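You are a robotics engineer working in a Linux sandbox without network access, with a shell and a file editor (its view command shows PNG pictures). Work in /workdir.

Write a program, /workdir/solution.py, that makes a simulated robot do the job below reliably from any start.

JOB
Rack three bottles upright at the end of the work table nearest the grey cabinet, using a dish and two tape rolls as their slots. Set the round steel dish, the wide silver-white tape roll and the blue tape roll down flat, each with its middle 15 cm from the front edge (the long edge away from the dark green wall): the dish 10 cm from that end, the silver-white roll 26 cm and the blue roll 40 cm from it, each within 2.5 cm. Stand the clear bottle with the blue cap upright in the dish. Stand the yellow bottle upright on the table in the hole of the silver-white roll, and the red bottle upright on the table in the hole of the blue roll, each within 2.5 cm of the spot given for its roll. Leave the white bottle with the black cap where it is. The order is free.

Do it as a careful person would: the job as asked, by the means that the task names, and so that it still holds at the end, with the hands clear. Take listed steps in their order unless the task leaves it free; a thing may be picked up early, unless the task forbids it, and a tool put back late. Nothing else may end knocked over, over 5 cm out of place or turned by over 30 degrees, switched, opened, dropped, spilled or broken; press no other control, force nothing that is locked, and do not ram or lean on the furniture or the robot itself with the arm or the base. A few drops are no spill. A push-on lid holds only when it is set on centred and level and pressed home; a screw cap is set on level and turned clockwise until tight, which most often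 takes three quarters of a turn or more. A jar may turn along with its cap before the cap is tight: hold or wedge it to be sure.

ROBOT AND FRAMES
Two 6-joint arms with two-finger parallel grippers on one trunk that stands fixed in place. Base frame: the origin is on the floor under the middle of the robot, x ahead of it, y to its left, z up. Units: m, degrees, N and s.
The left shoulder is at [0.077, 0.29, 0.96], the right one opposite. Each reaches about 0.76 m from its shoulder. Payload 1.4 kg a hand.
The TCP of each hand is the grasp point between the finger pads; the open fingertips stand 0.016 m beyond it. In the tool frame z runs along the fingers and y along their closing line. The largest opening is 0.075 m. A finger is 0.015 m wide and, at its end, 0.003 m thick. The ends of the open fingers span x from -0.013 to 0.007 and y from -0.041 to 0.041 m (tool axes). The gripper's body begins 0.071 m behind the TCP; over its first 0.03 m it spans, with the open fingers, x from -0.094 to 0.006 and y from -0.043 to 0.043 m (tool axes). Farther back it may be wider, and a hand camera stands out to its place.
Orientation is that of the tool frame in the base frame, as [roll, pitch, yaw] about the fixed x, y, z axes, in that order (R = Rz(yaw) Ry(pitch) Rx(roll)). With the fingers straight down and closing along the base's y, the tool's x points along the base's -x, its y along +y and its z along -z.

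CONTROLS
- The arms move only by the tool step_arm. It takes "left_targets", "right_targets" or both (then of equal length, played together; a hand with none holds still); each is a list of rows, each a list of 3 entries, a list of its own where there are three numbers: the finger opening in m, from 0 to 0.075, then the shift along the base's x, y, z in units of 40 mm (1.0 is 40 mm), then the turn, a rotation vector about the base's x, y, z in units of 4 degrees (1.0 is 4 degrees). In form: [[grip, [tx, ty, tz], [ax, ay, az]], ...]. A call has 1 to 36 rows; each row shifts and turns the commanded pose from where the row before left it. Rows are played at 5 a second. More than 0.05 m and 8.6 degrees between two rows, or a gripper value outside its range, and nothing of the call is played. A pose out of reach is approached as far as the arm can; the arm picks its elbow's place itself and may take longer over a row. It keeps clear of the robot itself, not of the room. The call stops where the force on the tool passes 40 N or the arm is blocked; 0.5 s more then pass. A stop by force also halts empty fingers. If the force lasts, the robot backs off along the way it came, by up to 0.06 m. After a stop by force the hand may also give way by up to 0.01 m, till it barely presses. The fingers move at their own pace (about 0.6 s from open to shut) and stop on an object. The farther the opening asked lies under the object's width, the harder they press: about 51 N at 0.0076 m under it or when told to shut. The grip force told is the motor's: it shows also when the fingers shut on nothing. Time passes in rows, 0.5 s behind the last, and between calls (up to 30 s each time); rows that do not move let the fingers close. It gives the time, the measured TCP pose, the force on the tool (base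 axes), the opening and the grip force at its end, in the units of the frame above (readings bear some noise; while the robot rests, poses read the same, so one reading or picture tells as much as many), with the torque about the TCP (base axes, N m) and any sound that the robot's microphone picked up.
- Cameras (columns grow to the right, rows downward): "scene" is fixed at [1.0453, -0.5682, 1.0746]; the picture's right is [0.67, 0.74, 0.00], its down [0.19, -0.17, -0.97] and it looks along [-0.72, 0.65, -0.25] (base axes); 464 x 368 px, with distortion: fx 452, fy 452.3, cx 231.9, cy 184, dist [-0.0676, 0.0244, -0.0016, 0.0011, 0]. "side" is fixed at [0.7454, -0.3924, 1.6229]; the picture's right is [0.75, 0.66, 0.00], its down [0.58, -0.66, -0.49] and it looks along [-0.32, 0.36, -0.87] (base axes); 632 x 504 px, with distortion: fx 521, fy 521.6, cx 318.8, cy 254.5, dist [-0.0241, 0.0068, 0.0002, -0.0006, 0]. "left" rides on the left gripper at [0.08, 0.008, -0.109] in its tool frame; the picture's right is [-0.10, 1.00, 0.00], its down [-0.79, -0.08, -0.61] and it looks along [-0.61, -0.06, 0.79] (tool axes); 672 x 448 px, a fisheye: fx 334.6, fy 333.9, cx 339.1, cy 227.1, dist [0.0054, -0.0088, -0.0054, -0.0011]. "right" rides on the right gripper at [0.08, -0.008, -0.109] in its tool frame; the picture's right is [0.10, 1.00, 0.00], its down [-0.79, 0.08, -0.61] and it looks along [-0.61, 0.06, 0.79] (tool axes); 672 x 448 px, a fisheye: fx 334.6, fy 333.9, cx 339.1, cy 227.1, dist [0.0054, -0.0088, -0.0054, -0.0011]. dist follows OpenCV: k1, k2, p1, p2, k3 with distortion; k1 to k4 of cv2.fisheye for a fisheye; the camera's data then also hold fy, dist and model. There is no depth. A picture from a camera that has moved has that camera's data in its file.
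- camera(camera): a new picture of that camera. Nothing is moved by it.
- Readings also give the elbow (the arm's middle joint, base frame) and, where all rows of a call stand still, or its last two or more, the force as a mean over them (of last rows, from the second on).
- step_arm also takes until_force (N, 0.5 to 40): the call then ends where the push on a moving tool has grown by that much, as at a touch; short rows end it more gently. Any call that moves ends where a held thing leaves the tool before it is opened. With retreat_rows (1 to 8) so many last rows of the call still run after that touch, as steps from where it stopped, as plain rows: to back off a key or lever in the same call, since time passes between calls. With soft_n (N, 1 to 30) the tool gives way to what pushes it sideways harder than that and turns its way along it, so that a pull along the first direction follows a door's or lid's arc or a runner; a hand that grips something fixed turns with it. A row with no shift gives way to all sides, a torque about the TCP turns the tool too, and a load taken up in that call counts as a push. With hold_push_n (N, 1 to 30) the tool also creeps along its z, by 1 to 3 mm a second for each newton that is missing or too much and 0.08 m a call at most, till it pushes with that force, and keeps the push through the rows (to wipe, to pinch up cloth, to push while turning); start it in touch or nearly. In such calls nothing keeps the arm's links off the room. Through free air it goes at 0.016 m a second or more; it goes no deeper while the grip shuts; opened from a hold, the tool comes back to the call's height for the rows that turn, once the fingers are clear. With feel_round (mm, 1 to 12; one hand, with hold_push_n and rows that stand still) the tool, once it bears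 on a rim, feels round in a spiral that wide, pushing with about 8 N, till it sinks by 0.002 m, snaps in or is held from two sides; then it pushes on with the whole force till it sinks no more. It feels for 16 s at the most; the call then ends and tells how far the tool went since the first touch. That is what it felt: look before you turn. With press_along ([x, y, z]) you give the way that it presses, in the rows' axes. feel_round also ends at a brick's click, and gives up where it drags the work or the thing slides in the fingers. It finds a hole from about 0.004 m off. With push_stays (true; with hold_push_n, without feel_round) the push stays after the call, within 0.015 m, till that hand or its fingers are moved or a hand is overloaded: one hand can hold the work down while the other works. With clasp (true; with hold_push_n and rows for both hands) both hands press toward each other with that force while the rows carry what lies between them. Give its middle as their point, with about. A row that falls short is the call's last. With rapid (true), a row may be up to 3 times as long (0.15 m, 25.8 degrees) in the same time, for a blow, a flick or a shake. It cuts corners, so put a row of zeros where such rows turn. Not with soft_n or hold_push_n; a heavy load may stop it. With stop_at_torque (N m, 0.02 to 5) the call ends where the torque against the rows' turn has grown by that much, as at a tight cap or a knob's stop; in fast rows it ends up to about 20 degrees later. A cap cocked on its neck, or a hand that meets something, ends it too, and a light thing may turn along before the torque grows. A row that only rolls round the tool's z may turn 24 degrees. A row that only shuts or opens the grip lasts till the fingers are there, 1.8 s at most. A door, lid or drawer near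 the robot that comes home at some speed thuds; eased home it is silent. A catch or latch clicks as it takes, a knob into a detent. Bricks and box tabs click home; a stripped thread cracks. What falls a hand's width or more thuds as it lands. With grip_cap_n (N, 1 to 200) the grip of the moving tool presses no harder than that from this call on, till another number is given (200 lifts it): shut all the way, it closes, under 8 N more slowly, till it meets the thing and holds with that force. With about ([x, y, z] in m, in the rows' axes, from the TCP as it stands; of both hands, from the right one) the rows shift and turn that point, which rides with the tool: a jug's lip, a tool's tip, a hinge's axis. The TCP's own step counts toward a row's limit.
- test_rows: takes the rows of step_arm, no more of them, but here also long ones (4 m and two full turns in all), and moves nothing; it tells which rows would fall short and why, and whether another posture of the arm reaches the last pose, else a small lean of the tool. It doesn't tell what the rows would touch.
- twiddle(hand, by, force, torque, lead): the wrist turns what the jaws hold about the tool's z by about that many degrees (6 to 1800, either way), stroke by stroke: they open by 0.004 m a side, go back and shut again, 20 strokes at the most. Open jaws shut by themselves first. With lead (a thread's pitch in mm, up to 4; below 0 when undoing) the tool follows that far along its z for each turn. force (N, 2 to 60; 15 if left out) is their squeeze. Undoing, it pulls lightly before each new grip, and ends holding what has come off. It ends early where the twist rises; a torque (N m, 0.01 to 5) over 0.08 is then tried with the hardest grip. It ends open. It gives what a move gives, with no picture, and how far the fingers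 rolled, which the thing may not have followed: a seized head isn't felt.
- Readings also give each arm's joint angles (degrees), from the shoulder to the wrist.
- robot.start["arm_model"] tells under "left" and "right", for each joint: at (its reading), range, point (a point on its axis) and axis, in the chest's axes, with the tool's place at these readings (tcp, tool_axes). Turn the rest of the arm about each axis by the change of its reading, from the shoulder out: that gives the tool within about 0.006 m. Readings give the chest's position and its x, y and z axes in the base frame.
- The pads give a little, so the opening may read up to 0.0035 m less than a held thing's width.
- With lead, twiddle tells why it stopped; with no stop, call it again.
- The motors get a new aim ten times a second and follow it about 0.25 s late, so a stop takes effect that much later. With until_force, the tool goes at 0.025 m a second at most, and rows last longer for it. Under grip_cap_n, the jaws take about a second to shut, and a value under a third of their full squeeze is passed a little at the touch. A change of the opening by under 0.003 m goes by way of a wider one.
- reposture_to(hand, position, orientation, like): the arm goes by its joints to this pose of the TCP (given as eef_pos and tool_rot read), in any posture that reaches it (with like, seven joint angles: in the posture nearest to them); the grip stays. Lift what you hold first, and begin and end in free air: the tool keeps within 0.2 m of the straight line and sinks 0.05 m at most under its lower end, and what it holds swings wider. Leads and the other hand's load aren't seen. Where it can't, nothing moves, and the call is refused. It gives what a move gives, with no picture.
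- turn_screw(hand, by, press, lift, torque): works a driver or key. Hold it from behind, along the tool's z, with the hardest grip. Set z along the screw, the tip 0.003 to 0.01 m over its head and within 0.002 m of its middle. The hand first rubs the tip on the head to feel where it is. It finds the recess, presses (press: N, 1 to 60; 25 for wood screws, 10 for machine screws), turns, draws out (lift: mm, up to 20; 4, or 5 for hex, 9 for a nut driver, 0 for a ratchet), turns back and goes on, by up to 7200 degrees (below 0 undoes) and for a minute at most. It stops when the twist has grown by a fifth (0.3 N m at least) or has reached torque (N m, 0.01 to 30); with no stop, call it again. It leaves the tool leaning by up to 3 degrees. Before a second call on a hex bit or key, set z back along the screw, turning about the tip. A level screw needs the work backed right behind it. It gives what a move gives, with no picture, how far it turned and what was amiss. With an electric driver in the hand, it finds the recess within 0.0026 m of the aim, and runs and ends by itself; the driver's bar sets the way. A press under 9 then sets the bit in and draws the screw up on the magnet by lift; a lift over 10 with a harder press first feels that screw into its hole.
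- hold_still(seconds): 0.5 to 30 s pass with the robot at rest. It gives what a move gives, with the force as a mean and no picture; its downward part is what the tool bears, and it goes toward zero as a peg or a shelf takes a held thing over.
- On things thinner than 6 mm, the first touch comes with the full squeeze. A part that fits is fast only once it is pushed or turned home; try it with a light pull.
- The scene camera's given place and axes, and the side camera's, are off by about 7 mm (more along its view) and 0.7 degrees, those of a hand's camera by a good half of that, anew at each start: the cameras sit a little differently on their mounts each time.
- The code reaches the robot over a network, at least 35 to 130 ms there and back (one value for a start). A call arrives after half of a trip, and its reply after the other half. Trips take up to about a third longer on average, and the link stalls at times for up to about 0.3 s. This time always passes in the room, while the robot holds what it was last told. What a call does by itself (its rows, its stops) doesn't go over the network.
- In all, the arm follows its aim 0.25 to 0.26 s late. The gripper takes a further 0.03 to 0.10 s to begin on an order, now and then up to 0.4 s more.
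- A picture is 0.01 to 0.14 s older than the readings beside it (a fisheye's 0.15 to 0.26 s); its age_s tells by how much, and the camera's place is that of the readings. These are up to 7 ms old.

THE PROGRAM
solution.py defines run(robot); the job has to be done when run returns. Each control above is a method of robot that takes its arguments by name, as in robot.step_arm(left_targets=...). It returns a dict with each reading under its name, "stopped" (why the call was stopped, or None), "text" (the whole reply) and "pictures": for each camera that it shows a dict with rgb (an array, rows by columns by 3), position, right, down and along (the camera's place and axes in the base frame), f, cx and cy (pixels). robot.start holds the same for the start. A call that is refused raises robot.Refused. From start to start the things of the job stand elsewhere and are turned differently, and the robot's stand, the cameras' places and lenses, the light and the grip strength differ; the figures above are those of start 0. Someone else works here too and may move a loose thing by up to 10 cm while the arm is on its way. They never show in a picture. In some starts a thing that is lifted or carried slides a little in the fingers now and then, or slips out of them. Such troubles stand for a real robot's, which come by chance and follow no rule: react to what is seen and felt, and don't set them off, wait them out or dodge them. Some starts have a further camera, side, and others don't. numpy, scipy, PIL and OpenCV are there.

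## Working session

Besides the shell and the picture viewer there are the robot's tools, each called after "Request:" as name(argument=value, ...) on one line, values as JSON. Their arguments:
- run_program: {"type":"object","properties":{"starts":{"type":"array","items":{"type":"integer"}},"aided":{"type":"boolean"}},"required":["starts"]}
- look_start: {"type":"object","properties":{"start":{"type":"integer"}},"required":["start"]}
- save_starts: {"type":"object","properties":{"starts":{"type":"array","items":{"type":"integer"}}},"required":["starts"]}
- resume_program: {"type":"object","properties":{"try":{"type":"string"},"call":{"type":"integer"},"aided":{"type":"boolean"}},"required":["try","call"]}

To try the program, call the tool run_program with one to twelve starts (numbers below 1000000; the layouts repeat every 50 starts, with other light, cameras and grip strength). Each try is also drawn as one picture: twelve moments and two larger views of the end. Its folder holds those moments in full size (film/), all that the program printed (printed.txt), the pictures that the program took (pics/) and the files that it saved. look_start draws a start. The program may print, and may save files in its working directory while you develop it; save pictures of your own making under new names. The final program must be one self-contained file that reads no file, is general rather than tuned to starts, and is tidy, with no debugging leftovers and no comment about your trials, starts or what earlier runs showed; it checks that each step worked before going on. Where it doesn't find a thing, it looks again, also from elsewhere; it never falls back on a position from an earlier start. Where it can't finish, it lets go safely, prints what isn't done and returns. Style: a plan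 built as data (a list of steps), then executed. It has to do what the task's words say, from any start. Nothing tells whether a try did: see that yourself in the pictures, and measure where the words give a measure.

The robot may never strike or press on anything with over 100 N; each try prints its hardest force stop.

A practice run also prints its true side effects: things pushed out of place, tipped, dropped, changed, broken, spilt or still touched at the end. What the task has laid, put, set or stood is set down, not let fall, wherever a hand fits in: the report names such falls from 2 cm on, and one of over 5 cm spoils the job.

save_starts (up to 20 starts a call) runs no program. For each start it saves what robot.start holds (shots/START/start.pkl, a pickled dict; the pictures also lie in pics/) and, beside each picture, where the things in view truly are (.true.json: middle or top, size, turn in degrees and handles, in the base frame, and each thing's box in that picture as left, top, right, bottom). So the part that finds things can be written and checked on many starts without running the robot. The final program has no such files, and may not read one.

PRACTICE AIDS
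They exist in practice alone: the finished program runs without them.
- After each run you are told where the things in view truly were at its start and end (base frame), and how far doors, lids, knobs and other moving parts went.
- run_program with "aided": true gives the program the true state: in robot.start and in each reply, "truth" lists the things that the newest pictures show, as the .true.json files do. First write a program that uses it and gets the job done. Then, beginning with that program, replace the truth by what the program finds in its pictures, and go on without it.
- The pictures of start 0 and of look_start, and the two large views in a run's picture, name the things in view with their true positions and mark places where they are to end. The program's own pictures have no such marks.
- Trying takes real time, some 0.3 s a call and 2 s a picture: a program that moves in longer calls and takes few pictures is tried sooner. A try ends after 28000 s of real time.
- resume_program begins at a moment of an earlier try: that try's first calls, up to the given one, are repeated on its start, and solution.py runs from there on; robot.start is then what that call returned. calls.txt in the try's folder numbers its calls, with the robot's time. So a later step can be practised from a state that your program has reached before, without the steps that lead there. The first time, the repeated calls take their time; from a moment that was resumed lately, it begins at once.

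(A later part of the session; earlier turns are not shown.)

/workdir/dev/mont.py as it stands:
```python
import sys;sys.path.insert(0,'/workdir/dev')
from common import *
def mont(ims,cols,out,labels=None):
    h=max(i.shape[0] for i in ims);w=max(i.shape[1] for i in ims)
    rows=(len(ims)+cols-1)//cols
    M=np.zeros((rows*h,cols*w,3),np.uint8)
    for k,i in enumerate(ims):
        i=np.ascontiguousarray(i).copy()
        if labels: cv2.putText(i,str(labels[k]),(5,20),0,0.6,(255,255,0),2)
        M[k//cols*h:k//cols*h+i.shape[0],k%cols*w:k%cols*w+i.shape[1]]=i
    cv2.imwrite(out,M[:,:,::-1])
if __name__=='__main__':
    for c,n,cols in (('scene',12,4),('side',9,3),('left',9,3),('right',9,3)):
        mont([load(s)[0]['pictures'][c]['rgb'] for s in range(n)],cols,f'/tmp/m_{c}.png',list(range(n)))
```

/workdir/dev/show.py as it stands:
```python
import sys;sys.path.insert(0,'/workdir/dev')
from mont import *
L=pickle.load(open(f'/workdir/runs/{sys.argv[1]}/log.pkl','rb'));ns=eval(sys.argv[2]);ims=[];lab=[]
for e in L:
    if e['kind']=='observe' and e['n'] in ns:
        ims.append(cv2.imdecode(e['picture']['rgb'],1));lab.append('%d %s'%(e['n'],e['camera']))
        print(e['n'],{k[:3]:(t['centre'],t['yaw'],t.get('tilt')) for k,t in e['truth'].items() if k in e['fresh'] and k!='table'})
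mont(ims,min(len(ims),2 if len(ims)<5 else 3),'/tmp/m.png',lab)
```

Request:
run_program(starts=[2,4,5,6,7,8,9,10,11,12,13,14], aided=true)

```text
start 2: the program ran to its end; ended at 250 s after 135 calls; force stops 0; side effects: none; picture: runs/005_start2/film.png
truly, at the start (base frame, m): steel parts dish middle [0.515, -0.06, 0.781], turned -90.0 degrees; work table middle [0.83, -0.375, 0.38], turned -90.0 degrees; distilled water bottle middle [0.379, 0.136, 0.844], turned -173.0 degrees; stock parts dish top [0.515, -0.06, 0.774], turned -90.0 degrees; duct tape middle [0.4, -0.2, 0.784], turned -90.0 degrees; guitar polish bottle middle [0.396, 0.055, 0.824], turned 71.0 degrees; masking tape middle [0.53, -0.21, 0.772], turned -90.0 degrees; string cleaner bottle middle [0.355, -0.096, 0.824], turned -143.0 degrees; bottle cap middle [0.379, 0.136, 0.923], turned -173.0 degrees; bottle cap middle [0.396, 0.055, 0.883], turned 71.0 degrees; bottle cap middle [0.355, -0.096, 0.883], turned -143.0 degrees; bottle cap middle [0.45, -0.33, 0.883], turned -90.0 degrees; fret polish bottle middle [0.45, -0.33, 0.824], turned -90.0 degrees; bench tuner middle [0.66, 0.125, 0.777], turned -82.0 degrees; tuner power button middle [0.689, 0.093, 0.795], slid to -0.0 (shut 0.0, open 0.002); old string coil middle [0.68, 0.245, 0.762], turned -90.0 degrees
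truly, at the end (base frame, m): steel parts dish middle [0.484, 0.375, 0.781], turned -4.0 degrees; work table middle [0.83, -0.375, 0.38], turned -90.0 degrees; distilled water bottle middle [0.483, 0.375, 0.858], turned -128.0 degrees; stock parts dish top [0.484, 0.375, 0.774], turned -4.0 degrees; duct tape middle [0.482, 0.219, 0.784], turned -58.0 degrees; guitar polish bottle middle [0.483, 0.216, 0.824], turned 36.0 degrees; masking tape middle [0.484, 0.079, 0.772], turned -60.0 degrees; string cleaner bottle middle [0.486, 0.078, 0.824], turned -94.0 degrees; bottle cap middle [0.483, 0.375, 0.937], turned -128.0 degrees; bottle cap middle [0.483, 0.216, 0.883], turned 36.0 degrees; bottle cap middle [0.486, 0.078, 0.883], turned -94.0 degrees; bottle cap middle [0.45, -0.33, 0.883], turned -90.0 degrees; fret polish bottle middle [0.45, -0.33, 0.824], turned -90.0 degrees; old string coil middle [0.65, 0.345, 0.762], turned -90.0 degrees
truly, parts that move: tuner power button slides from 0 (shut) to 2 (open) mm: -0 at the start, -0 to -0 on the way, -0 at the end; capo lever turns from 0 (shut) to 30 (open) degrees: -0 at the start, -0 to -0 on the way, -0 at the end; winder chuck turns from 0 (shut) to 360 (open) degrees: -0 at the start, -0 to -0 on the way, -0 at the end; sanitiser lid turns from 0 (shut) to 100 (open) degrees: -0 at the start, -0 to -0 on the way, -0 at the end; sanitiser start button slides from 0 (shut) to 1 (open) mm: -0 at the start, -0 to -0 on the way, -0 at the end
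135 All three bottles are racked.

start 4: the program ran to its end; ended at 307 s after 154 calls; force stops 0; side effects: none; picture: runs/005_start4/film.png
truly, at the start (base frame, m): steel parts dish middle [0.515, -0.11, 0.781], turned -90.0 degrees; work table middle [0.83, -0.425, 0.38], turned -90.0 degrees; distilled water bottle middle [0.361, 0.191, 0.844], turned 75.0 degrees; stock parts dish top [0.515, -0.11, 0.774], turned -90.0 degrees; duct tape middle [0.386, -0.269, 0.784], turned -105.0 degrees; guitar polish bottle middle [0.432, 0.023, 0.824], turned -126.0 degrees; masking tape middle [0.53, -0.26, 0.772], turned -90.0 degrees; string cleaner bottle middle [0.395, -0.125, 0.824], turned 142.0 degrees; bottle cap middle [0.361, 0.191, 0.923], turned 75.0 degrees; bottle cap middle [0.395, -0.125, 0.883], turned 142.0 degrees; bottle cap middle [0.432, 0.023, 0.883], turned -126.0 degrees; bottle cap middle [0.45, -0.38, 0.883], turned -90.0 degrees; fret polish bottle middle [0.45, -0.38, 0.824], turned -90.0 degrees; bench tuner middle [0.66, 0.075, 0.777], turned -82.0 degrees; old string coil middle [0.65, 0.295, 0.762], turned -90.0 degrees; old string coil middle [0.68, 0.195, 0.762], turned -90.0 degrees
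truly, at the end (base frame, m): steel parts dish middle [0.488, 0.329, 0.781], turned -45.0 degrees; work table middle [0.83, -0.425, 0.38], turned -90.0 degrees; distilled water bottle middle [0.488, 0.329, 0.858], turned 91.0 degrees; stock parts dish top [0.488, 0.329, 0.774], turned -45.0 degrees; duct tape middle [0.483, 0.174, 0.784], turned -58.0 degrees; guitar polish bottle middle [0.485, 0.174, 0.824], turned -141.0 degrees; masking tape middle [0.482, 0.029, 0.772], turned -102.0 degrees; string cleaner bottle middle [0.485, 0.032, 0.824], turned 142.0 degrees; bottle cap middle [0.488, 0.329, 0.937], turned 91.0 degrees; bottle cap middle [0.485, 0.174, 0.883], turned -141.0 degrees; bottle cap middle [0.45, -0.38, 0.883], turned -90.0 degrees; bottle cap middle [0.485, 0.032, 0.883], turned 142.0 degrees; fret polish bottle middle [0.45, -0.38, 0.824], turned -90.0 degrees; old string coil middle [0.65, 0.295, 0.762], turned -90.0 degrees
truly, parts that move: winder chuck turns from 0 (shut) to 360 (open) degrees: -0 at the start, -0 to -0 on the way, -0 at the end; sanitiser lid turns from 0 (shut) to 100 (open) degrees: -0 at the start, -0 to -0 on the way, -0 at the end; tuner power button slides from 0 (shut) to 2 (open) mm: -0 at the start, -0 to -0 on the way, -0 at the end; capo lever turns from 0 (shut) to 30 (open) degrees: -0 at the start, -0 to -0 on the way, -0 at the end; winder direction switch slides from -2 (shut) to 2 (open) mm: -2 at the start, -2 to -2 on the way, -2 at the end
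154 All three bottles are racked.

start 5: the program ran to its end; ended at 256 s after 138 calls; force stops 0; side effects: none; picture: runs/005_start5/film.png
truly, at the start (base frame, m): steel parts dish middle [0.515, -0.11, 0.781], turned -90.0 degrees; work table middle [0.83, -0.425, 0.38], turned -90.0 degrees; distilled water bottle middle [0.413, 0.12, 0.844], turned -105.0 degrees; stock parts dish top [0.515, -0.11, 0.774], turned -90.0 degrees; duct tape middle [0.4, -0.25, 0.784], turned -90.0 degrees; guitar polish bottle middle [0.387, 0.031, 0.824], turned -171.0 degrees; masking tape middle [0.53, -0.26, 0.772], turned -90.0 degrees; string cleaner bottle middle [0.386, -0.152, 0.824], turned 169.0 degrees; bottle cap middle [0.413, 0.12, 0.923], turned -105.0 degrees; bottle cap middle [0.387, 0.031, 0.883], turned -171.0 degrees; bottle cap middle [0.45, -0.38, 0.883], turned -90.0 degrees; fret polish bottle middle [0.45, -0.38, 0.824], turned -90.0 degrees; bottle cap middle [0.386, -0.152, 0.883], turned 169.0 degrees
truly, at the end (base frame, m): steel parts dish middle [0.488, 0.329, 0.781], turned -58.0 degrees; work table middle [0.83, -0.425, 0.38], turned -90.0 degrees; distilled water bottle middle [0.489, 0.328, 0.858], turned -60.0 degrees; stock parts dish top [0.488, 0.329, 0.774], turned -58.0 degrees; duct tape middle [0.482, 0.169, 0.784], turned -62.0 degrees; guitar polish bottle middle [0.483, 0.17, 0.824], turned 175.0 degrees; masking tape middle [0.48, 0.029, 0.772], turned -72.0 degrees; string cleaner bottle middle [0.481, 0.032, 0.824], turned 137.0 degrees; bottle cap middle [0.489, 0.328, 0.937], turned -60.0 degrees; bottle cap middle [0.483, 0.17, 0.883], turned 175.0 degrees; bottle cap middle [0.45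, -0.38, 0.883], turned -90.0 degrees; bottle cap middle [0.481, 0.032, 0.883], turned 137.0 degrees; fret polish bottle middle [0.45, -0.38, 0.824], turned -90.0 degrees; old string coil middle [0.65, 0.295, 0.762], turned -90.0 degrees
truly, parts that move: tuner power button slides from 0 (shut) to 2 (open) mm: -0 at the start, -0 to -0 on the way, -0 at the end; winder chuck turns from 0 (shut) to 360 (open) degrees: -0 at the start, -0 to -0 on the way, -0 at the end; sanitiser lid turns from 0 (shut) to 100 (open) degrees: -0 at the start, -0 to -0 on the way, -0 at the end; capo lever turns from 0 (shut) to 30 (open) degrees: -0 at the start, -0 to -0 on the way, -0 at the end
138 All three bottles are racked.

start 6: the program ran to its end; ended at 250 s after 138 calls; force stops 0; side effects: none; picture: runs/005_start6/film.png
truly, at the start (base frame, m): steel parts dish middle [0.515, -0.06, 0.781], turned -90.0 degrees; work table middle [0.83, -0.375, 0.38], turned -90.0 degrees; distilled water bottle middle [0.378, 0.235, 0.844], turned -66.0 degrees; stock parts dish top [0.515, -0.06, 0.774], turned -90.0 degrees; duct tape middle [0.4, -0.2, 0.784], turned -90.0 degrees; guitar polish bottle middle [0.405, 0.012, 0.824], turned -86.0 degrees; masking tape middle [0.53, -0.21, 0.772], turned -90.0 degrees; string cleaner bottle middle [0.371, -0.086, 0.824], turned -81.0 degrees; bottle cap middle [0.378, 0.235, 0.923], turned -66.0 degrees; bottle cap middle [0.371, -0.086, 0.883], turned -81.0 degrees; bottle cap middle [0.405, 0.012, 0.883], turned -86.0 degrees; bottle cap middle [0.45, -0.33, 0.883], turned -90.0 degrees; fret polish bottle middle [0.45, -0.33, 0.824], turned -90.0 degrees; bench tuner middle [0.66, 0.125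, 0.777], turned -82.0 degrees; old string coil middle [0.68, 0.245, 0.762], turned -90.0 degrees; old string coil middle [0.65, 0.345, 0.762], turned -90.0 degrees
truly, at the end (base frame, m): steel parts dish middle [0.48, 0.378, 0.781], turned -33.0 degrees; work table middle [0.83, -0.375, 0.38], turned -90.0 degrees; distilled water bottle middle [0.479, 0.379, 0.858], turned -36.0 degrees; stock parts dish top [0.48, 0.378, 0.774], turned -33.0 degrees; duct tape middle [0.481, 0.216, 0.784], turned 0.0 degrees; guitar polish bottle middle [0.482, 0.216, 0.824], turned -102.0 degrees; masking tape middle [0.485, 0.08, 0.772], turned -45.0 degrees; string cleaner bottle middle [0.488, 0.078, 0.824], turned -66.0 degrees; bottle cap middle [0.479, 0.379, 0.937], turned -36.0 degrees; bottle cap middle [0.482, 0.216, 0.883], turned -102.0 degrees; bottle cap middle [0.488, 0.078, 0.883], turned -66.0 degrees; bottle cap middle [0.45, -0.33, 0.883], turned -90.0 degrees; fret polish bottle middle [0.45, -0.33, 0.824], turned -90.0 degrees; old string coil middle [0.65, 0.345, 0.762], turned -90.0 degrees
truly, parts that move: winder chuck turns from 0 (shut) to 360 (open) degrees: -0 at the start, -0 to -0 on the way, -0 at the end; sanitiser lid turns from 0 (shut) to 100 (open) degrees: -0 at the start, -0 to -0 on the way, -0 at the end; tuner power button slides from 0 (shut) to 2 (open) mm: -0 at the start, -0 to -0 on the way, -0 at the end; capo lever turns from 0 (shut) to 30 (open) degrees: -0 at the start, -0 to -0 on the way, -0 at the end
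138 All three bottles are racked.

start 7: the program ran to its end; ended at 332 s after 174 calls; force stops 0; side effects: none; picture: runs/005_start7/film.png
truly, at the start (base frame, m): steel parts dish middle [0.565, -0.06, 0.781], turned -90.0 degrees; work table middle [0.88, -0.375, 0.38], turned -90.0 degrees; distilled water bottle middle [0.41, 0.184, 0.844], turned -167.0 degrees; stock parts dish top [0.565, -0.06, 0.774], turned -90.0 degrees; duct tape middle [0.45, -0.2, 0.784], turned -90.0 degrees; guitar polish bottle middle [0.416, 0.081, 0.824], turned -1.0 degrees; masking tape middle [0.58, -0.21, 0.772], turned -90.0 degrees; string cleaner bottle middle [0.445, -0.091, 0.824], turned 161.0 degrees; bottle cap middle [0.41, 0.184, 0.923], turned -168.0 degrees; bottle cap middle [0.416, 0.081, 0.883], turned -1.0 degrees; bottle cap middle [0.5, -0.33, 0.883], turned -90.0 degrees; fret polish bottle middle [0.5, -0.33, 0.824], turned -90.0 degrees; bottle cap middle [0.445, -0.091, 0.883], turned 161.0 degrees
truly, at the end (base frame, m): steel parts dish middle [0.535, 0.377, 0.781], turned -59.0 degrees; work table middle [0.88, -0.375, 0.38], turned -90.0 degrees; distilled water bottle middle [0.532, 0.393, 0.858], turned -139.0 degrees; stock parts dish top [0.535, 0.377, 0.774], turned -59.0 degrees; duct tape middle [0.531, 0.215, 0.784], turned -55.0 degrees; guitar polish bottle middle [0.535, 0.215, 0.824], turned 14.0 degrees; masking tape middle [0.531, 0.082, 0.772], turned -45.0 degrees; string cleaner bottle middle [0.536, 0.08, 0.824], turned 176.0 degrees; bottle cap middle [0.535, 0.215, 0.883], turned 14.0 degrees; bottle cap middle [0.532, 0.393, 0.937], turned -139.0 degrees; bottle cap middle [0.536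, 0.08, 0.883], turned 176.0 degrees; bottle cap middle [0.5, -0.33, 0.883], turned -90.0 degrees; fret polish bottle middle [0.5, -0.33, 0.824], turned -90.0 degrees
truly, parts that move: tuner power button slides from 0 (shut) to 2 (open) mm: -0 at the start, -0 to -0 on the way, -0 at the end; capo lever turns from 0 (shut) to 30 (open) degrees: -0 at the start, -0 to -0 on the way, -0 at the end; winder chuck turns from 0 (shut) to 360 (open) degrees: -0 at the start, -0 to -0 on the way, -0 at the end; sanitiser lid turns from 0 (shut) to 100 (open) degrees: -0 at the start, -0 to -0 on the way, -0 at the end
48 Planning again: the clear bottle is not seen where it was expected
56 Planning again: the silver roll is not seen where it was expected
174 All three bottles are racked.

start 8: the program ran to its end; ended at 251 s after 137 calls; force stops 0; side effects: none; picture: runs/005_start8/film.png
truly, at the start (base frame, m): steel parts dish middle [0.465, -0.06, 0.781], turned -90.0 degrees; work table middle [0.78, -0.375, 0.38], turned -90.0 degrees; distilled water bottle middle [0.315, 0.111, 0.844], turned -141.0 degrees; stock parts dish top [0.465, -0.06, 0.774], turned -90.0 degrees; duct tape middle [0.35, -0.2, 0.784], turned -90.0 degrees; guitar polish bottle middle [0.346, 0.022, 0.824], turned 154.0 degrees; masking tape middle [0.48, -0.21, 0.772], turned -90.0 degrees; string cleaner bottle middle [0.346, -0.079, 0.824], turned 114.0 degrees; bottle cap middle [0.346, -0.079, 0.883], turned 114.0 degrees; bottle cap middle [0.315, 0.111, 0.923], turned -141.0 degrees; bottle cap middle [0.346, 0.022, 0.883], turned 154.0 degrees; bottle cap middle [0.4, -0.33, 0.883], turned -90.0 degrees; fret polish bottle middle [0.4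, -0.33, 0.824], turned -90.0 degrees; bench tuner middle [0.61, 0.125, 0.777], turned -82.0 degrees; old string coil middle [0.6, 0.345, 0.762], turned -90.0 degrees; old string coil middle [0.63, 0.245, 0.762], turned -90.0 degrees
truly, at the end (base frame, m): steel parts dish middle [0.429, 0.38, 0.781], turned -17.0 degrees; work table middle [0.78, -0.375, 0.38], turned -90.0 degrees; distilled water bottle middle [0.428, 0.379, 0.858], turned -109.0 degrees; stock parts dish top [0.429, 0.38, 0.774], turned -17.0 degrees; duct tape middle [0.43, 0.219, 0.784], turned -44.0 degrees; guitar polish bottle middle [0.432, 0.218, 0.824], turned 154.0 degrees; masking tape middle [0.434, 0.077, 0.772], turned -72.0 degrees; string cleaner bottle middle [0.436, 0.075, 0.824], turned 130.0 degrees; bottle cap middle [0.428, 0.379, 0.937], turned -109.0 degrees; bottle cap middle [0.432, 0.218, 0.883], turned 154.0 degrees; bottle cap middle [0.4, -0.33, 0.883], turned -90.0 degrees; bottle cap middle [0.436, 0.075, 0.883], turned 130.0 degrees; fret polish bottle middle [0.4, -0.33, 0.824], turned -90.0 degrees; old string coil middle [0.6, 0.345, 0.762], turned -90.0 degrees; old string coil middle [0.63, 0.245, 0.762], turned -90.0 degrees; bench tuner middle [0.61, 0.125, 0.777], turned -82.0 degrees
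truly, parts that move: tuner power button slides from 0 (shut) to 2 (open) mm: -0 at the start, -0 to -0 on the way, -0 at the end; capo lever turns from 0 (shut) to 30 (open) degrees: -0 at the start, -0 to -0 on the way, -0 at the end; winder chuck turns from 0 (shut) to 360 (open) degrees: -0 at the start, -0 to -0 on the way, -0 at the end; sanitiser lid turns from 0 (shut) to 100 (open) degrees: -0 at the start, -0 to -0 on the way, -0 at the end; winder direction switch slides from -2 (shut) to 2 (open) mm: -2 at the start, -2 to -2 on the way, -2 at the end
137 All three bottles are racked.

start 9: the program ran to its end; ended at 303 s after 160 calls; force stops 0; side effects: none; picture: runs/005_start9/film.png
truly, at the start (base frame, m): steel parts dish middle [0.515, -0.11, 0.781], turned -90.0 degrees; work table middle [0.83, -0.425, 0.38], turned -90.0 degrees; distilled water bottle middle [0.37, 0.149, 0.844], turned 38.0 degrees; stock parts dish top [0.515, -0.11, 0.774], turned -90.0 degrees; duct tape middle [0.393, -0.288, 0.784], turned -180.0 degrees; guitar polish bottle middle [0.382, 0.04, 0.824], turned -45.0 degrees; masking tape middle [0.53, -0.26, 0.772], turned -90.0 degrees; string cleaner bottle middle [0.377, -0.092, 0.824], turned 168.0 degrees; bottle cap middle [0.37, 0.149, 0.923], turned 38.0 degrees; bottle cap middle [0.382, 0.04, 0.883], turned -45.0 degrees; bottle cap middle [0.45, -0.38, 0.883], turned -90.0 degrees; fret polish bottle middle [0.45, -0.38, 0.824], turned -90.0 degrees; bottle cap middle [0.377, -0.092, 0.883], turned 168.0 degrees; bench tuner middle [0.66, 0.075, 0.777], turned -82.0 degrees; old string coil middle [0.65, 0.295, 0.762], turned -90.0 degrees; old string coil middle [0.68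, 0.195, 0.762], turned -90.0 degrees
truly, at the end (base frame, m): steel parts dish middle [0.484, 0.329, 0.781], turned -58.0 degrees; work table middle [0.83, -0.425, 0.38], turned -90.0 degrees; distilled water bottle middle [0.486, 0.331, 0.858], turned 68.0 degrees; stock parts dish top [0.484, 0.329, 0.774], turned -58.0 degrees; duct tape middle [0.484, 0.169, 0.784], turned -99.0 degrees; guitar polish bottle middle [0.486, 0.17, 0.824], turned -15.0 degrees; masking tape middle [0.479, 0.03, 0.772], turned -89.0 degrees; string cleaner bottle middle [0.482, 0.029, 0.824], turned -177.0 degrees; bottle cap middle [0.486, 0.331, 0.937], turned 68.0 degrees; bottle cap middle [0.486, 0.17, 0.883], turned -15.0 degrees; bottle cap middle [0.45, -0.38, 0.883], turned -90.0 degrees; bottle cap middle [0.482, 0.029, 0.883], turned -177.0 degrees; fret polish bottle middle [0.45, -0.38, 0.824], turned -90.0 degrees; old string coil middle [0.65, 0.295, 0.762], turned -90.0 degrees
truly, parts that move: tuner power button slides from 0 (shut) to 2 (open) mm: -0 at the start, -0 to -0 on the way, -0 at the end; winder chuck turns from 0 (shut) to 360 (open) degrees: -0 at the start, -0 to -0 on the way, -0 at the end; sanitiser lid turns from 0 (shut) to 100 (open) degrees: -0 at the start, -0 to -0 on the way, -0 at the end; sanitiser start button slides from 0 (shut) to 1 (open) mm: -0 at the start, -0 to -0 on the way, -0 at the end
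59 Planning again: the silver roll is not seen where it was expected
160 All three bottles are racked.

start 10: the program ran to its end; ended at 257 s after 136 calls; force stops 0; side effects: none; picture: runs/005_start10/film.png
truly, at the start (base frame, m): steel parts dish middle [0.515, -0.11, 0.781], turned -90.0 degrees; work table middle [0.83, -0.425, 0.38], turned -90.0 degrees; distilled water bottle middle [0.416, 0.149, 0.844], turned 39.0 degrees; stock parts dish top [0.515, -0.11, 0.774], turned -90.0 degrees; duct tape middle [0.4, -0.25, 0.784], turned -90.0 degrees; guitar polish bottle middle [0.406, 0.008, 0.824], turned 113.0 degrees; masking tape middle [0.53, -0.26, 0.772], turned -90.0 degrees; string cleaner bottle middle [0.371, -0.139, 0.824], turned -139.0 degrees; bottle cap middle [0.416, 0.149, 0.923], turned 39.0 degrees; bottle cap middle [0.406, 0.008, 0.883], turned 113.0 degrees; bottle cap middle [0.45, -0.38, 0.883], turned -90.0 degrees; bottle cap middle [0.371, -0.139, 0.883], turned -139.0 degrees; fret polish bottle middle [0.45, -0.38, 0.824], turned -90.0 degrees; bench tuner middle [0.66, 0.075, 0.777], turned -82.0 degrees; tuner power button middle [0.689, 0.043, 0.795], slid to -0.0 (shut 0.0, open 0.002); old string coil middle [0.68, 0.195, 0.762], turned -90.0 degrees
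truly, at the end (base frame, m): steel parts dish middle [0.485, 0.327, 0.781], turned -18.0 degrees; work table middle [0.83, -0.425, 0.38], turned -90.0 degrees; distilled water bottle middle [0.485, 0.325, 0.858], turned 69.0 degrees; stock parts dish top [0.485, 0.327, 0.774], turned -18.0 degrees; duct tape middle [0.485, 0.17, 0.784], turned -59.0 degrees; guitar polish bottle middle [0.485, 0.171, 0.824], turned 147.0 degrees; masking tape middle [0.483, 0.03, 0.772], turned -75.0 degrees; string cleaner bottle middle [0.485, 0.029, 0.824], turned -107.0 degrees; bottle cap middle [0.485, 0.325, 0.937], turned 69.0 degrees; bottle cap middle [0.485, 0.171, 0.883], turned 147.0 degrees; bottle cap middle [0.45, -0.38, 0.883], turned -90.0 degrees; fret polish bottle middle [0.45, -0.38, 0.824], turned -90.0 degrees; bottle cap middle [0.485, 0.029, 0.883], turned -107.0 degrees; old string coil middle [0.65, 0.295, 0.762], turned -90.0 degrees
truly, parts that move: tuner power button slides from 0 (shut) to 2 (open) mm: -0 at the start, -0 to -0 on the way, -0 at the end; capo lever turns from 0 (shut) to 30 (open) degrees: -0 at the start, -0 to -0 on the way, -0 at the end; winder chuck turns from 0 (shut) to 360 (open) degrees: -0 at the start, -0 to -0 on the way, -0 at the end; sanitiser lid turns from 0 (shut) to 100 (open) degrees: -0 at the start, -0 to -0 on the way, -0 at the end; winder direction switch slides from -2 (shut) to 2 (open) mm: -2 at the start, -2 to -2 on the way, -2 at the end
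136 All three bottles are racked.

start 11: the program ran to its end; ended at 277 s after 142 calls; force stops 0; side effects: none; picture: runs/005_start11/film.png
truly, at the start (base frame, m): steel parts dish middle [0.515, -0.06, 0.781], turned -90.0 degrees; work table middle [0.83, -0.375, 0.38], turned -90.0 degrees; distilled water bottle middle [0.43, 0.094, 0.844], turned 11.0 degrees; stock parts dish top [0.515, -0.06, 0.774], turned -90.0 degrees; duct tape middle [0.4, -0.2, 0.784], turned -90.0 degrees; guitar polish bottle middle [0.384, -0.005, 0.824], turned -155.0 degrees; masking tape middle [0.53, -0.21, 0.772], turned -90.0 degrees; string cleaner bottle middle [0.355, -0.08, 0.824], turned -56.0 degrees; bottle cap middle [0.43, 0.094, 0.923], turned 11.0 degrees; bottle cap middle [0.384, -0.005, 0.883], turned -155.0 degrees; bottle cap middle [0.45, -0.33, 0.883], turned -90.0 degrees; fret polish bottle middle [0.45, -0.33, 0.824], turned -90.0 degrees; bottle cap middle [0.355, -0.08, 0.883], turned -56.0 degrees; bench tuner middle [0.66, 0.125, 0.777], turned -82.0 degrees
truly, at the end (base frame, m): steel parts dish middle [0.478, 0.379, 0.781], turned -25.0 degrees; work table middle [0.83, -0.375, 0.38], turned -90.0 degrees; distilled water bottle middle [0.477, 0.381, 0.858], turned 56.0 degrees; stock parts dish top [0.478, 0.379, 0.774], turned -25.0 degrees; duct tape middle [0.481, 0.218, 0.784], turned -118.0 degrees; guitar polish bottle middle [0.487, 0.217, 0.824], turned -92.0 degrees; masking tape middle [0.485, 0.079, 0.772], turned -74.0 degrees; string cleaner bottle middle [0.489, 0.077, 0.824], turned -41.0 degrees; bottle cap middle [0.477, 0.381, 0.937], turned 56.0 degrees; bottle cap middle [0.487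, 0.217, 0.883], turned -92.0 degrees; bottle cap middle [0.489, 0.077, 0.883], turned -41.0 degrees; bottle cap middle [0.45, -0.33, 0.883], turned -90.0 degrees; fret polish bottle middle [0.45, -0.33, 0.824], turned -90.0 degrees; old string coil middle [0.65, 0.345, 0.762], turned -90.0 degrees
truly, parts that move: winder chuck turns from 0 (shut) to 360 (open) degrees: -0 at the start, -0 to -0 on the way, -0 at the end; sanitiser lid turns from 0 (shut) to 100 (open) degrees: -0 at the start, -0 to -0 on the way, -0 at the end; tuner power button slides from 0 (shut) to 2 (open) mm: -0 at the start, -0 to -0 on the way, -0 at the end; capo lever turns from 0 (shut) to 30 (open) degrees: -0 at the start, -0 to -0 on the way, -0 at the end; sanitiser start button slides from 0 (shut) to 1 (open) mm: -0 at the start, -0 to -0 on the way, -0 at the end
142 All three bottles are racked.

start 12: the program ran to its end; ended at 348 s after 186 calls; force stops 0; side effects: none; picture: runs/005_start12/film.png
truly, at the start (base frame, m): steel parts dish middle [0.509, -0.058, 0.781], turned -95.0 degrees; work table middle [0.83, -0.425, 0.38], turned -90.0 degrees; distilled water bottle middle [0.397, 0.183, 0.844], turned 32.0 degrees; stock parts dish top [0.509, -0.058, 0.774], turned -95.0 degrees; duct tape middle [0.4, -0.25, 0.784], turned -90.0 degrees; guitar polish bottle middle [0.355, 0.007, 0.824], turned -25.0 degrees; masking tape middle [0.53, -0.26, 0.772], turned -90.0 degrees; string cleaner bottle middle [0.376, -0.094, 0.824], turned 31.0 degrees; bottle cap middle [0.397, 0.183, 0.923], turned 32.0 degrees; bottle cap middle [0.376, -0.094, 0.883], turned 31.0 degrees; bottle cap middle [0.355, 0.007, 0.883], turned -25.0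 degrees; bottle cap middle [0.45, -0.38, 0.883], turned -90.0 degrees; fret polish bottle middle [0.45, -0.38, 0.824], turned -90.0 degrees; bench tuner middle [0.66, 0.075, 0.777], turned -82.0 degrees; tuner power button middle [0.689, 0.043, 0.795], slid to -0.0 (shut 0.0, open 0.002); old string coil middle [0.68, 0.195, 0.762], turned -90.0 degrees
truly, at the end (base frame, m): steel parts dish middle [0.484, 0.328, 0.781], turned -56.0 degrees; work table middle [0.83, -0.425, 0.38], turned -90.0 degrees; distilled water bottle middle [0.484, 0.326, 0.858], turned 47.0 degrees; stock parts dish top [0.484, 0.328, 0.774], turned -56.0 degrees; duct tape middle [0.482, 0.171, 0.784], turned -62.0 degrees; guitar polish bottle middle [0.483, 0.171, 0.824], turned 35.0 degrees; masking tape middle [0.482, 0.029, 0.772], turned -86.0 degrees; string cleaner bottle middle [0.482, 0.031, 0.824], turned 46.0 degrees; bottle cap middle [0.484, 0.326, 0.937], turned 47.0 degrees; bottle cap middle [0.483, 0.171, 0.883], turned 35.0 degrees; bottle cap middle [0.45, -0.38, 0.883], turned -90.0 degrees; bottle cap middle [0.482, 0.031, 0.883], turned 46.0 degrees; fret polish bottle middle [0.45, -0.38, 0.824], turned -90.0 degrees; old string coil middle [0.65, 0.295, 0.762], turned -90.0 degrees
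truly, parts that move: tuner power button slides from 0 (shut) to 2 (open) mm: -0 at the start, -0 to -0 on the way, -0 at the end; capo lever turns from 0 (shut) to 30 (open) degrees: -0 at the start, -0 to -0 on the way, -0 at the end; winder chuck turns from 0 (shut) to 360 (open) degrees: -0 at the start, -0 to -0 on the way, -0 at the end; sanitiser lid turns from 0 (shut) to 100 (open) degrees: -0 at the start, -0 to -0 on the way, -0 at the end; sanitiser start button slides from 0 (shut) to 1 (open) mm: -0 at the start, -0 to -0 on the way, -0 at the end
17 Planning again: the left arm stopped: stopped in row 9 (left hand): the held thing left the tool; the commanded pose is now the measured one
119 Planning again: the blue roll does not sit well in the fingers
186 All three bottles are racked.

start 13: the program ran to its end; ended at 266 s after 143 calls; force stops 0; side effects: none; picture: runs/005_start13/film.png
truly, at the start (base frame, m): steel parts dish middle [0.515, -0.16, 0.781], turned -90.0 degrees; work table middle [0.83, -0.475, 0.38], turned -90.0 degrees; distilled water bottle middle [0.399, 0.121, 0.844], turned 65.0 degrees; stock parts dish top [0.515, -0.16, 0.774], turned -90.0 degrees; duct tape middle [0.399, -0.318, 0.784], turned 5.0 degrees; guitar polish bottle middle [0.393, -0.11, 0.824], turned 1.0 degrees; masking tape middle [0.53, -0.31, 0.772], turned -90.0 degrees; string cleaner bottle middle [0.38, -0.186, 0.824], turned -73.0 degrees; bottle cap middle [0.399, 0.121, 0.923], turned 65.0 degrees; bottle cap middle [0.38, -0.186, 0.883], turned -73.0 degrees; bottle cap middle [0.393, -0.11, 0.883], turned 1.0 degrees; bottle cap middle [0.45, -0.43, 0.883], turned -90.0 degrees; fret polish bottle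 middle [0.45, -0.43, 0.824], turned -90.0 degrees
truly, at the end (base frame, m): steel parts dish middle [0.481, 0.277, 0.781], turned -47.0 degrees; work table middle [0.83, -0.475, 0.38], turned -90.0 degrees; distilled water bottle middle [0.482, 0.276, 0.858], turned 96.0 degrees; stock parts dish top [0.481, 0.277, 0.774], turned -47.0 degrees; duct tape middle [0.486, 0.117, 0.784], turned 79.0 degrees; guitar polish bottle middle [0.492, 0.116, 0.824], turned 46.0 degrees; masking tape middle [0.483, -0.022, 0.772], turned -59.0 degrees; string cleaner bottle middle [0.487, -0.019, 0.824], turned -58.0 degrees; bottle cap middle [0.482, 0.276, 0.937], turned 96.0 degrees; bottle cap middle [0.45, -0.43, 0.883], turned -90.0 degrees; bottle cap middle [0.492, 0.116, 0.883], turned 46.0 degrees; fret polish bottle middle [0.45, -0.43, 0.824], turned -90.0 degrees; bottle cap middle [0.487, -0.019, 0.883], turned -58.0 degrees; old string coil middle [0.65, 0.245, 0.762], turned -90.0 degrees
truly, parts that move: tuner power button slides from 0 (shut) to 2 (open) mm: -0 at the start, -0 to -0 on the way, -0 at the end; capo lever turns from 0 (shut) to 30 (open) degrees: -0 at the start, -0 to -0 on the way, -0 at the end; winder chuck turns from 0 (shut) to 360 (open) degrees: -0 at the start, -0 to -0 on the way, -0 at the end; sanitiser lid turns from 0 (shut) to 100 (open) degrees: -0 at the start, -0 to -0 on the way, -0 at the end; winder direction switch slides from -2 (shut) to 2 (open) mm: -2 at the start, -2 to -2 on the way, -2 at the end; sanitiser start button slides from 0 (shut) to 1 (open) mm: -0 at the start, -0 to -0 on the way, -0 at the end
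143 All three bottles are racked.

start 14: the program ran to its end; ended at 392 s after 180 calls; force stops 0; side effects: care bottle tipped; picture: runs/005_start14/film.png
truly, at the start (base frame, m): steel parts dish middle [0.515, -0.06, 0.781], turned -90.0 degrees; work table middle [0.83, -0.375, 0.38], turned -90.0 degrees; distilled water bottle middle [0.387, 0.159, 0.844], turned 67.0 degrees; stock parts dish top [0.515, -0.06, 0.774], turned -90.0 degrees; duct tape middle [0.391, -0.214, 0.784], turned 88.0 degrees; guitar polish bottle middle [0.355, 0.049, 0.824], turned -89.0 degrees; masking tape middle [0.53, -0.21, 0.772], turned -90.0 degrees; string cleaner bottle middle [0.374, -0.044, 0.824], turned 37.0 degrees; bottle cap middle [0.387, 0.159, 0.923], turned 67.0 degrees; bottle cap middle [0.355, 0.049, 0.883], turned -89.0 degrees; bottle cap middle [0.374, -0.044, 0.883], turned 37.0 degrees; bottle cap middle [0.45, -0.33, 0.883], turned -90.0 degrees; fret polish bottle middle [0.45, -0.33, 0.824], turned -90.0 degrees; bench tuner middle [0.66, 0.125, 0.777], turned -82.0 degrees
truly, at the end (base frame, m): steel parts dish middle [0.483, 0.379, 0.781], turned -32.0 degrees; work table middle [0.83, -0.375, 0.38], turned -90.0 degrees; distilled water bottle middle [0.38, 0.194, 0.846], turned 64.0 degrees; stock parts dish top [0.483, 0.379, 0.774], turned -32.0 degrees; duct tape middle [0.478, 0.219, 0.784], turned 104.0 degrees; guitar polish bottle middle [0.46, 0.221, 0.819], turned -18.0 degrees; masking tape middle [0.48, 0.078, 0.772], turned -87.0 degrees; string cleaner bottle middle [0.484, 0.076, 0.824], turned 67.0 degrees; bottle cap middle [0.484, 0.076, 0.883], turned 67.0 degrees; bottle cap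 middle [0.374, 0.225, 0.919], turned 64.0 degrees; bottle cap middle [0.45, -0.33, 0.883], turned -90.0 degrees; bottle cap middle [0.419, 0.222, 0.862], turned -18.0 degrees; fret polish bottle middle [0.45, -0.33, 0.824], turned -90.0 degrees; tuner power button middle [0.689, 0.093, 0.795], slid to -0.0 (shut 0.0, open 0.002); bench tuner middle [0.66, 0.125, 0.777], turned -82.0 degrees
truly, parts that move: winder chuck turns from 0 (shut) to 360 (open) degrees: -0 at the start, -0 to -0 on the way, -0 at the end; tuner power button slides from 0 (shut) to 2 (open) mm: -0 at the start, -0 to -0 on the way, -0 at the end; capo lever turns from 0 (shut) to 30 (open) degrees: -0 at the start, -0 to -0 on the way, -0 at the end; sanitiser lid turns from 0 (shut) to 100 (open) degrees: -0 at the start, -0 to -0 on the way, -0 at the end; sanitiser start button slides from 0 (shut) to 1 (open) mm: -0 at the start, -0 to -0 on the way, -0 at the end
100 Planning again: the clear bottle is not seen where it was expected
180 Not done: clear bottle, yellow bottle
```

```bash
cd /workdir; grep -n STEP runs/005_start14/trace.txt; awk '$1>=26 && $1<=52 || $1>=96 && $1<=112' runs/005_start14/trace.txt | sed 's/ e=[-0-9,]*//g' | cut -c1-190;  python3 dev/show.py 005_start14 "range(28,53)" | cut -c1-330
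```

```text
10:STEP silver roll left (0.15, 0.26) p40 y-30 o55
36:STEP yellow bottle left (0.15, 0.26) p10 y-75 o75
60:STEP dish left (0.15, 0.1) p9 y0 o36
82:STEP blue roll right (0.15, 0.4) p19 y0 o52
106:STEP clear bottle left (0.15, 0.1) p19 y-30 o66
140:STEP red bottle left (0.15, 0.4) p10 y-45 o75
   26 t= 58.7 l n= 5 d=[-3.5 -0.7 -9.2] p=[495.7 261.9 788. ] g=21.2/0.0 gf=57 F=[-2.2  0.6  2.8] 
   27 t= 60.3 l n= 4 d=[0. 0. 0.] p=[497.8 261.3 789.1] g=55.3/55.2 gf=0 F=[-2.2  0.6  1.6] 
   28 LOOK left 0.6s blu 0.1/0.15 | cle 0.2/0.50 tilt 0/24 | sil 0.8/0.95 | dis 0.6/0.45 | tab 1.00
   29 t= 63.7 l n=10 d=[ 0.6 -0.1 65.8] p=[499.3 260.9 848.1] g=55.3/55.2 gf=0 F=[ 0.2  0.  -3.4] 
   30 LOOK left 0.6s blu 0.1/0.46 | cle 0.3/0.22 tilt 0/24 | sil 0.9/0.99 | dis 0.6/0.73 | tab 0.98
   31 t= 69.2 l n=20 d=[-148.9 -170.5  149.5] p=[ 352.1   88.3 1006. ] g=75.1/75.0 gf=0 F=[-4.6  3.6 -2.8] 
   32 LOOK left 0.6s blu 0.6/0.83 | yel 0.9/0.83 | red 0.8/0.73 | cle 0.2/0.00 tilt 0/24 | whi 0.5/0.96 | sil 0.1/1.00 | dis 0.9/0.73 | tab 0.83
   33 t= 72.1 l n= 7 d=[  4.9 -22.6 -75.3] p=[359.5  64.8 934.7] g=75.1/75.0 gf=0 F=[0.1 0.8 2.1] 
   34 LOOK left 0.3s blu 0.5/0.85 | yel 0.9/0.82 | red 0.7/0.75 | cle 0.1/0.00 tilt 0/24 | whi 0.2/0.91 | dis 0.8/0.79 | tab 0.90
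   35 t= 76.9 l n=11 d=[ -3.    0.6 -81.2] p=[356.9  65.5 855.2] g=75.1/75.0 gf=0 F=[0.1 0.3 2. ] 
   36 LOOK left 0.7s yel 0.9/0.79 | cle 0.3/0.00 tilt 0/24 | dis 0.5/0.81 | tab 0.92
   37 t= 79.3 l n= 5 d=[-1.  -0.7 -6.7] p=[356.9  64.6 847.9] g=75.1/75.0 gf=0 F=[ 0.4 -0.1  1.7] 
   38 t= 81.0 l n= 4 d=[0. 0. 0.] p=[355.4  65.4 846. ] g=41.9/0.0 gf=57 F=[-0.8  1.4  1.3] 
   39 t= 83.0 l n= 7 d=[ 0.  -0.1 30. ] p=[351.2  68.5 861.5] g=41.9/0.0 gf=57 F=[ 0.9 -0.1 -3.4] 
   40 LOOK left 0.8s yel* 0.5/0.81 tilt 2/2 | cle 0.3/0.11 tilt 0/24 | dis 0.5/0.92 | tab 0.00
   41 t= 89.5 l n=23 d=[127.  152.7  62.6] p=[478.6 217.6 926.3] g=41.9/0.0 gf=57 F=[ 7.5 -1.6  0.1] 
   42 LOOK left 0.9s blu 0.8/0.85 | yel* 0.5/0.79 tilt 0/0 | red 0.5/0.80 | cle MISSING | whi 0.3/0.84 | sil 0.8/0.95 | dis 1.0/0.81 | tab 1.00
   43 t= 92.2 l n= 5 d=[-0.9  6.  -0.1] p=[477.7 222.8 924.7] g=41.9/0.0 gf=57 F=[ 6.8 -1.9 -0.5] 
   44 t= 96.1 l n=10 d=[ -0.5   0.7 -68.5] p=[478.5 223.5 868.5] g=41.9/0.0 gf=57 F=[ 0.5 -0.2  0.7] 
   45 t= 97.9 l n= 6 d=[ -1.3  -0.  -12.3] p=[477.2 223.2 856.1] g=41.9/0.0 gf=57 F=[ 0.7 -0.2  0.2] 
   46 LOOK left 0.9s blu 0.6/0.88 | yel* 0.4/0.85 tilt 1/1 | red 0.2/0.57 | cle MISSING | sil 0.7/0.96 | dis 1.0/0.80 | tab 0.98
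   47 t=100.9 l n= 6 d=[  1.3  -0.7 -18.4] p=[477.8 223.5 844.7] g=41.9/0.0 gf=57 F=[-4.2  0.5  2.6] 
   48 t=102.5 l n= 5 d=[ 0.6 -1.4 -6.7] p=[477.9 223.5 844.5] g=41.9/0.0 gf=57 F=[-6.4  1.   5.2] 
   49 t=104.2 l n= 5 d=[ 0.5 -1.4 -6.5] p=[477.9 223.1 844.4] g=41.9/0.0 gf=57 F=[-6.6  1.6  8. ] 
   50 t=105.8 l n= 4 d=[0. 0. 0.] p=[482.9 221.9 827. ] g=75.1/75.0 gf=0 F=[-1.1  0.3  2.2] 
   51 LOOK left 0.5s blu 0.5/0.92 | yel 0.6/0.73 | cle MISSING | sil 0.7/0.95 | dis 0.9/0.86 | tab 1.00
   52 t=110.0 l n=15 d=[  0.7  -0.2 121.1] p=[480.8 222.  935.8] g=75.1/75.0 gf=0 F=[-2.4  0.5 -2.3] 
   96 t=195.9 r n= 6 d=[ 1.9  0.4 22. ] p=[477.1  30.5 844.2] g=52.6/52.5 gf=0 F=[-2.5 -2.6 -1.8] 
   97 LOOK right 1.1s blu 1.0/0.98 | yel MISSING | red 0.2/0.62 | cle MISSING | sil 0.9/0.70 | tab 0.92
   98 t=203.9 r n=30 d=[-239.7 -531.7  186.1] p=[ 237.4 -497.8 1038.5] g=52.6/52.5 gf=0 F=[-1.7  3.8 -3.6] 
   99 t=207.8 l n=16 d=[ 128.5 -316.4  -39.3] p=[354.8 185.8 995.9] g=66.4/66.0 gf=0 F=[-4.5  1.5 -2.7] 
  100 LOOK left 0.9s blu 1.0/0.99 | yel MISSING | red 1.0/0.81 | cle MISSING | whi 1.0/0.80 | sil 1.0/0.72 | dis 0.5/0.94 | tab 0.88
  101 t=211.3 l n= 9 d=[-60.7  89.5  32.2] p=[ 296.4  272.2 1026.1] g=75.1/75.0 gf=0 F=[ 1.8 -0.6 -0.4] 
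  102 LOOK scene 1.0s blu 1.0/0.91 | yel MISSING | red 1.0/0.68 | cle MISSING | whi 1.0/0.92 | sil 0.9/0.82 | dis 0.9/0.56 | tab 0.80
  103 LOOK side 1.0s blu 1.0/0.88 | yel MISSING | red 1.0/0.82 | cle 1.0/0.63 tilt 0/24 | whi 1.0/0.81 | sil 0.9/0.82 | dis 0.9/0.65 | tab 0.94
  104 LOOK left 1.3s blu 0.9/0.89 | yel MISSING | red 1.0/0.80 | cle MISSING | whi 0.9/0.74 | sil 1.0/0.66 | dis 0.9/0.94 | tab 0.92
  105 t=218.1 l n=12 d=[-71.  227.2   2.3] p=[ 223.7  498.6 1030.1] g=75.1/75.0 gf=0 F=[-2.1 -2.6 -2.4] 
  106 t=221.8 r n=15 d=[ 63.7 318.5  -9. ] p=[ 298.1 -180.8 1031.6] g=75.1/75.0 gf=0 F=[-3.4 -2.2 -3.3] 
  107 LOOK scene 0.9s blu 1.0/0.90 | yel MISSING | red 1.0/0.73 | cle MISSING | whi 1.0/0.91 | sil 0.9/0.80 | dis 0.9/0.54 | tab 0.80
  108 LOOK side 0.8s blu 1.0/0.89 | yel MISSING | red 1.0/0.84 | cle 1.0/0.64 tilt 0/24 | whi 1.0/0.80 | sil 0.9/0.83 | dis 0.9/0.66 | tab 0.98
  109 LOOK right 1.3s blu 0.9/0.87 | yel MISSING | red 0.9/0.81 | cle MISSING | whi 0.9/0.88 | sil 1.0/0.58 | dis 0.9/0.42 | tab 0.90
  110 t=228.9 r n=15 d=[ -62.1 -319.3   -3.2] p=[ 237.6 -497.2 1026.3] g=75.1/75.0 gf=0 F=[-1.6  3.4 -2.9] 
  111 t=233.4 l n=19 d=[  96.9 -424.6   -1.9] p=[ 323.4   78.3 1028. ] g=75.1/75.0 gf=0 F=[-1.6  1.9 -1.5] 
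  112 LOOK scene 1.0s blu 1.0/0.89 | yel MISSING | red 1.0/0.72 | cle MISSING | whi 1.0/0.88 | sil 0.9/0.84 | dis 0.9/0.58 | tab 0.80
28 {'dis': ([0.515, -0.06, 0.781], -90.0, 0), 'cle': ([0.38, 0.194, 0.846], 64.0, 24), 'sil': ([0.484, 0.219, 0.784], 103.0, 0), 'yel': ([0.355, 0.049, 0.824], -89.0, 0), 'blu': ([0.53, -0.21, 0.772], -90.0, 0), 'red': ([0.374, -0.044, 0.824], 37.0, 0)}
30 {'dis': ([0.515, -0.06, 0.781], -90.0, 0), 'cle': ([0.38, 0.194, 0.846], 64.0, 24), 'sil': ([0.484, 0.219, 0.784], 103.0, 0), 'yel': ([0.355, 0.049, 0.824], -89.0, 0), 'blu': ([0.53, -0.21, 0.772], -90.0, 0), 'red': ([0.374, -0.044, 0.824], 37.0, 0)}
32 {'dis': ([0.515, -0.06, 0.781], -90.0, 0), 'cle': ([0.38, 0.194, 0.846], 64.0, 24), 'sil': ([0.484, 0.219, 0.784], 103.0, 0), 'yel': ([0.355, 0.049, 0.824], -89.0, 0), 'blu': ([0.53, -0.21, 0.772], -90.0, 0), 'red': ([0.374, -0.044, 0.824], 37.0, 0), 'whi': ([0.45, -0.33, 0.824], -90.0, 0)}
34 {'dis': ([0.515, -0.06, 0.781], -90.0, 0), 'cle': ([0.38, 0.194, 0.846], 64.0, 24), 'sil': ([0.484, 0.219, 0.784], 103.0, 0), 'yel': ([0.355, 0.049, 0.824], -89.0, 0), 'blu': ([0.53, -0.21, 0.772], -90.0, 0), 'red': ([0.374, -0.044, 0.824], 37.0, 0), 'whi': ([0.45, -0.33, 0.824], -90.0, 0)}
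36 {'dis': ([0.515, -0.06, 0.781], -90.0, 0), 'cle': ([0.38, 0.194, 0.846], 64.0, 24), 'sil': ([0.484, 0.219, 0.784], 103.0, 0), 'yel': ([0.355, 0.049, 0.824], -89.0, 0), 'blu': ([0.53, -0.21, 0.772], -90.0, 0), 'red': ([0.374, -0.044, 0.824], 37.0, 0), 'whi': ([0.45, -0.33, 0.824], -90.0, 0)}
40 {'dis': ([0.515, -0.06, 0.781], -90.0, 0), 'cle': ([0.38, 0.194, 0.846], 64.0, 24), 'sil': ([0.484, 0.219, 0.784], 103.0, 0), 'yel': ([0.349, 0.053, 0.838], -89.0, 2), 'blu': ([0.53, -0.21, 0.772], -90.0, 0), 'red': ([0.374, -0.044, 0.824], 37.0, 0), 'whi': ([0.45, -0.33, 0.824], -90.0, 0)}
42 {'dis': ([0.515, -0.06, 0.781], -90.0, 0), 'cle': ([0.38, 0.194, 0.846], 64.0, 24), 'sil': ([0.484, 0.219, 0.784], 103.0, 0), 'yel': ([0.485, 0.212, 0.905], -30.0, 0), 'blu': ([0.53, -0.21, 0.772], -90.0, 0), 'red': ([0.374, -0.044, 0.824], 37.0, 0)}
46 {'dis': ([0.515, -0.06, 0.781], -90.0, 0), 'cle': ([0.38, 0.194, 0.846], 64.0, 24), 'sil': ([0.484, 0.219, 0.784], 103.0, 0), 'yel': ([0.484, 0.219, 0.836], -29.0, 1), 'blu': ([0.53, -0.21, 0.772], -90.0, 0), 'red': ([0.374, -0.044, 0.824], 37.0, 0)}
51 {'dis': ([0.515, -0.06, 0.781], -90.0, 0), 'cle': ([0.38, 0.194, 0.846], 64.0, 24), 'sil': ([0.484, 0.219, 0.784], 103.0, 0), 'yel': ([0.485, 0.22, 0.824], -29.0, 0), 'blu': ([0.53, -0.21, 0.772], -90.0, 0), 'red': ([0.374, -0.044, 0.824], 37.0, 0)}
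```

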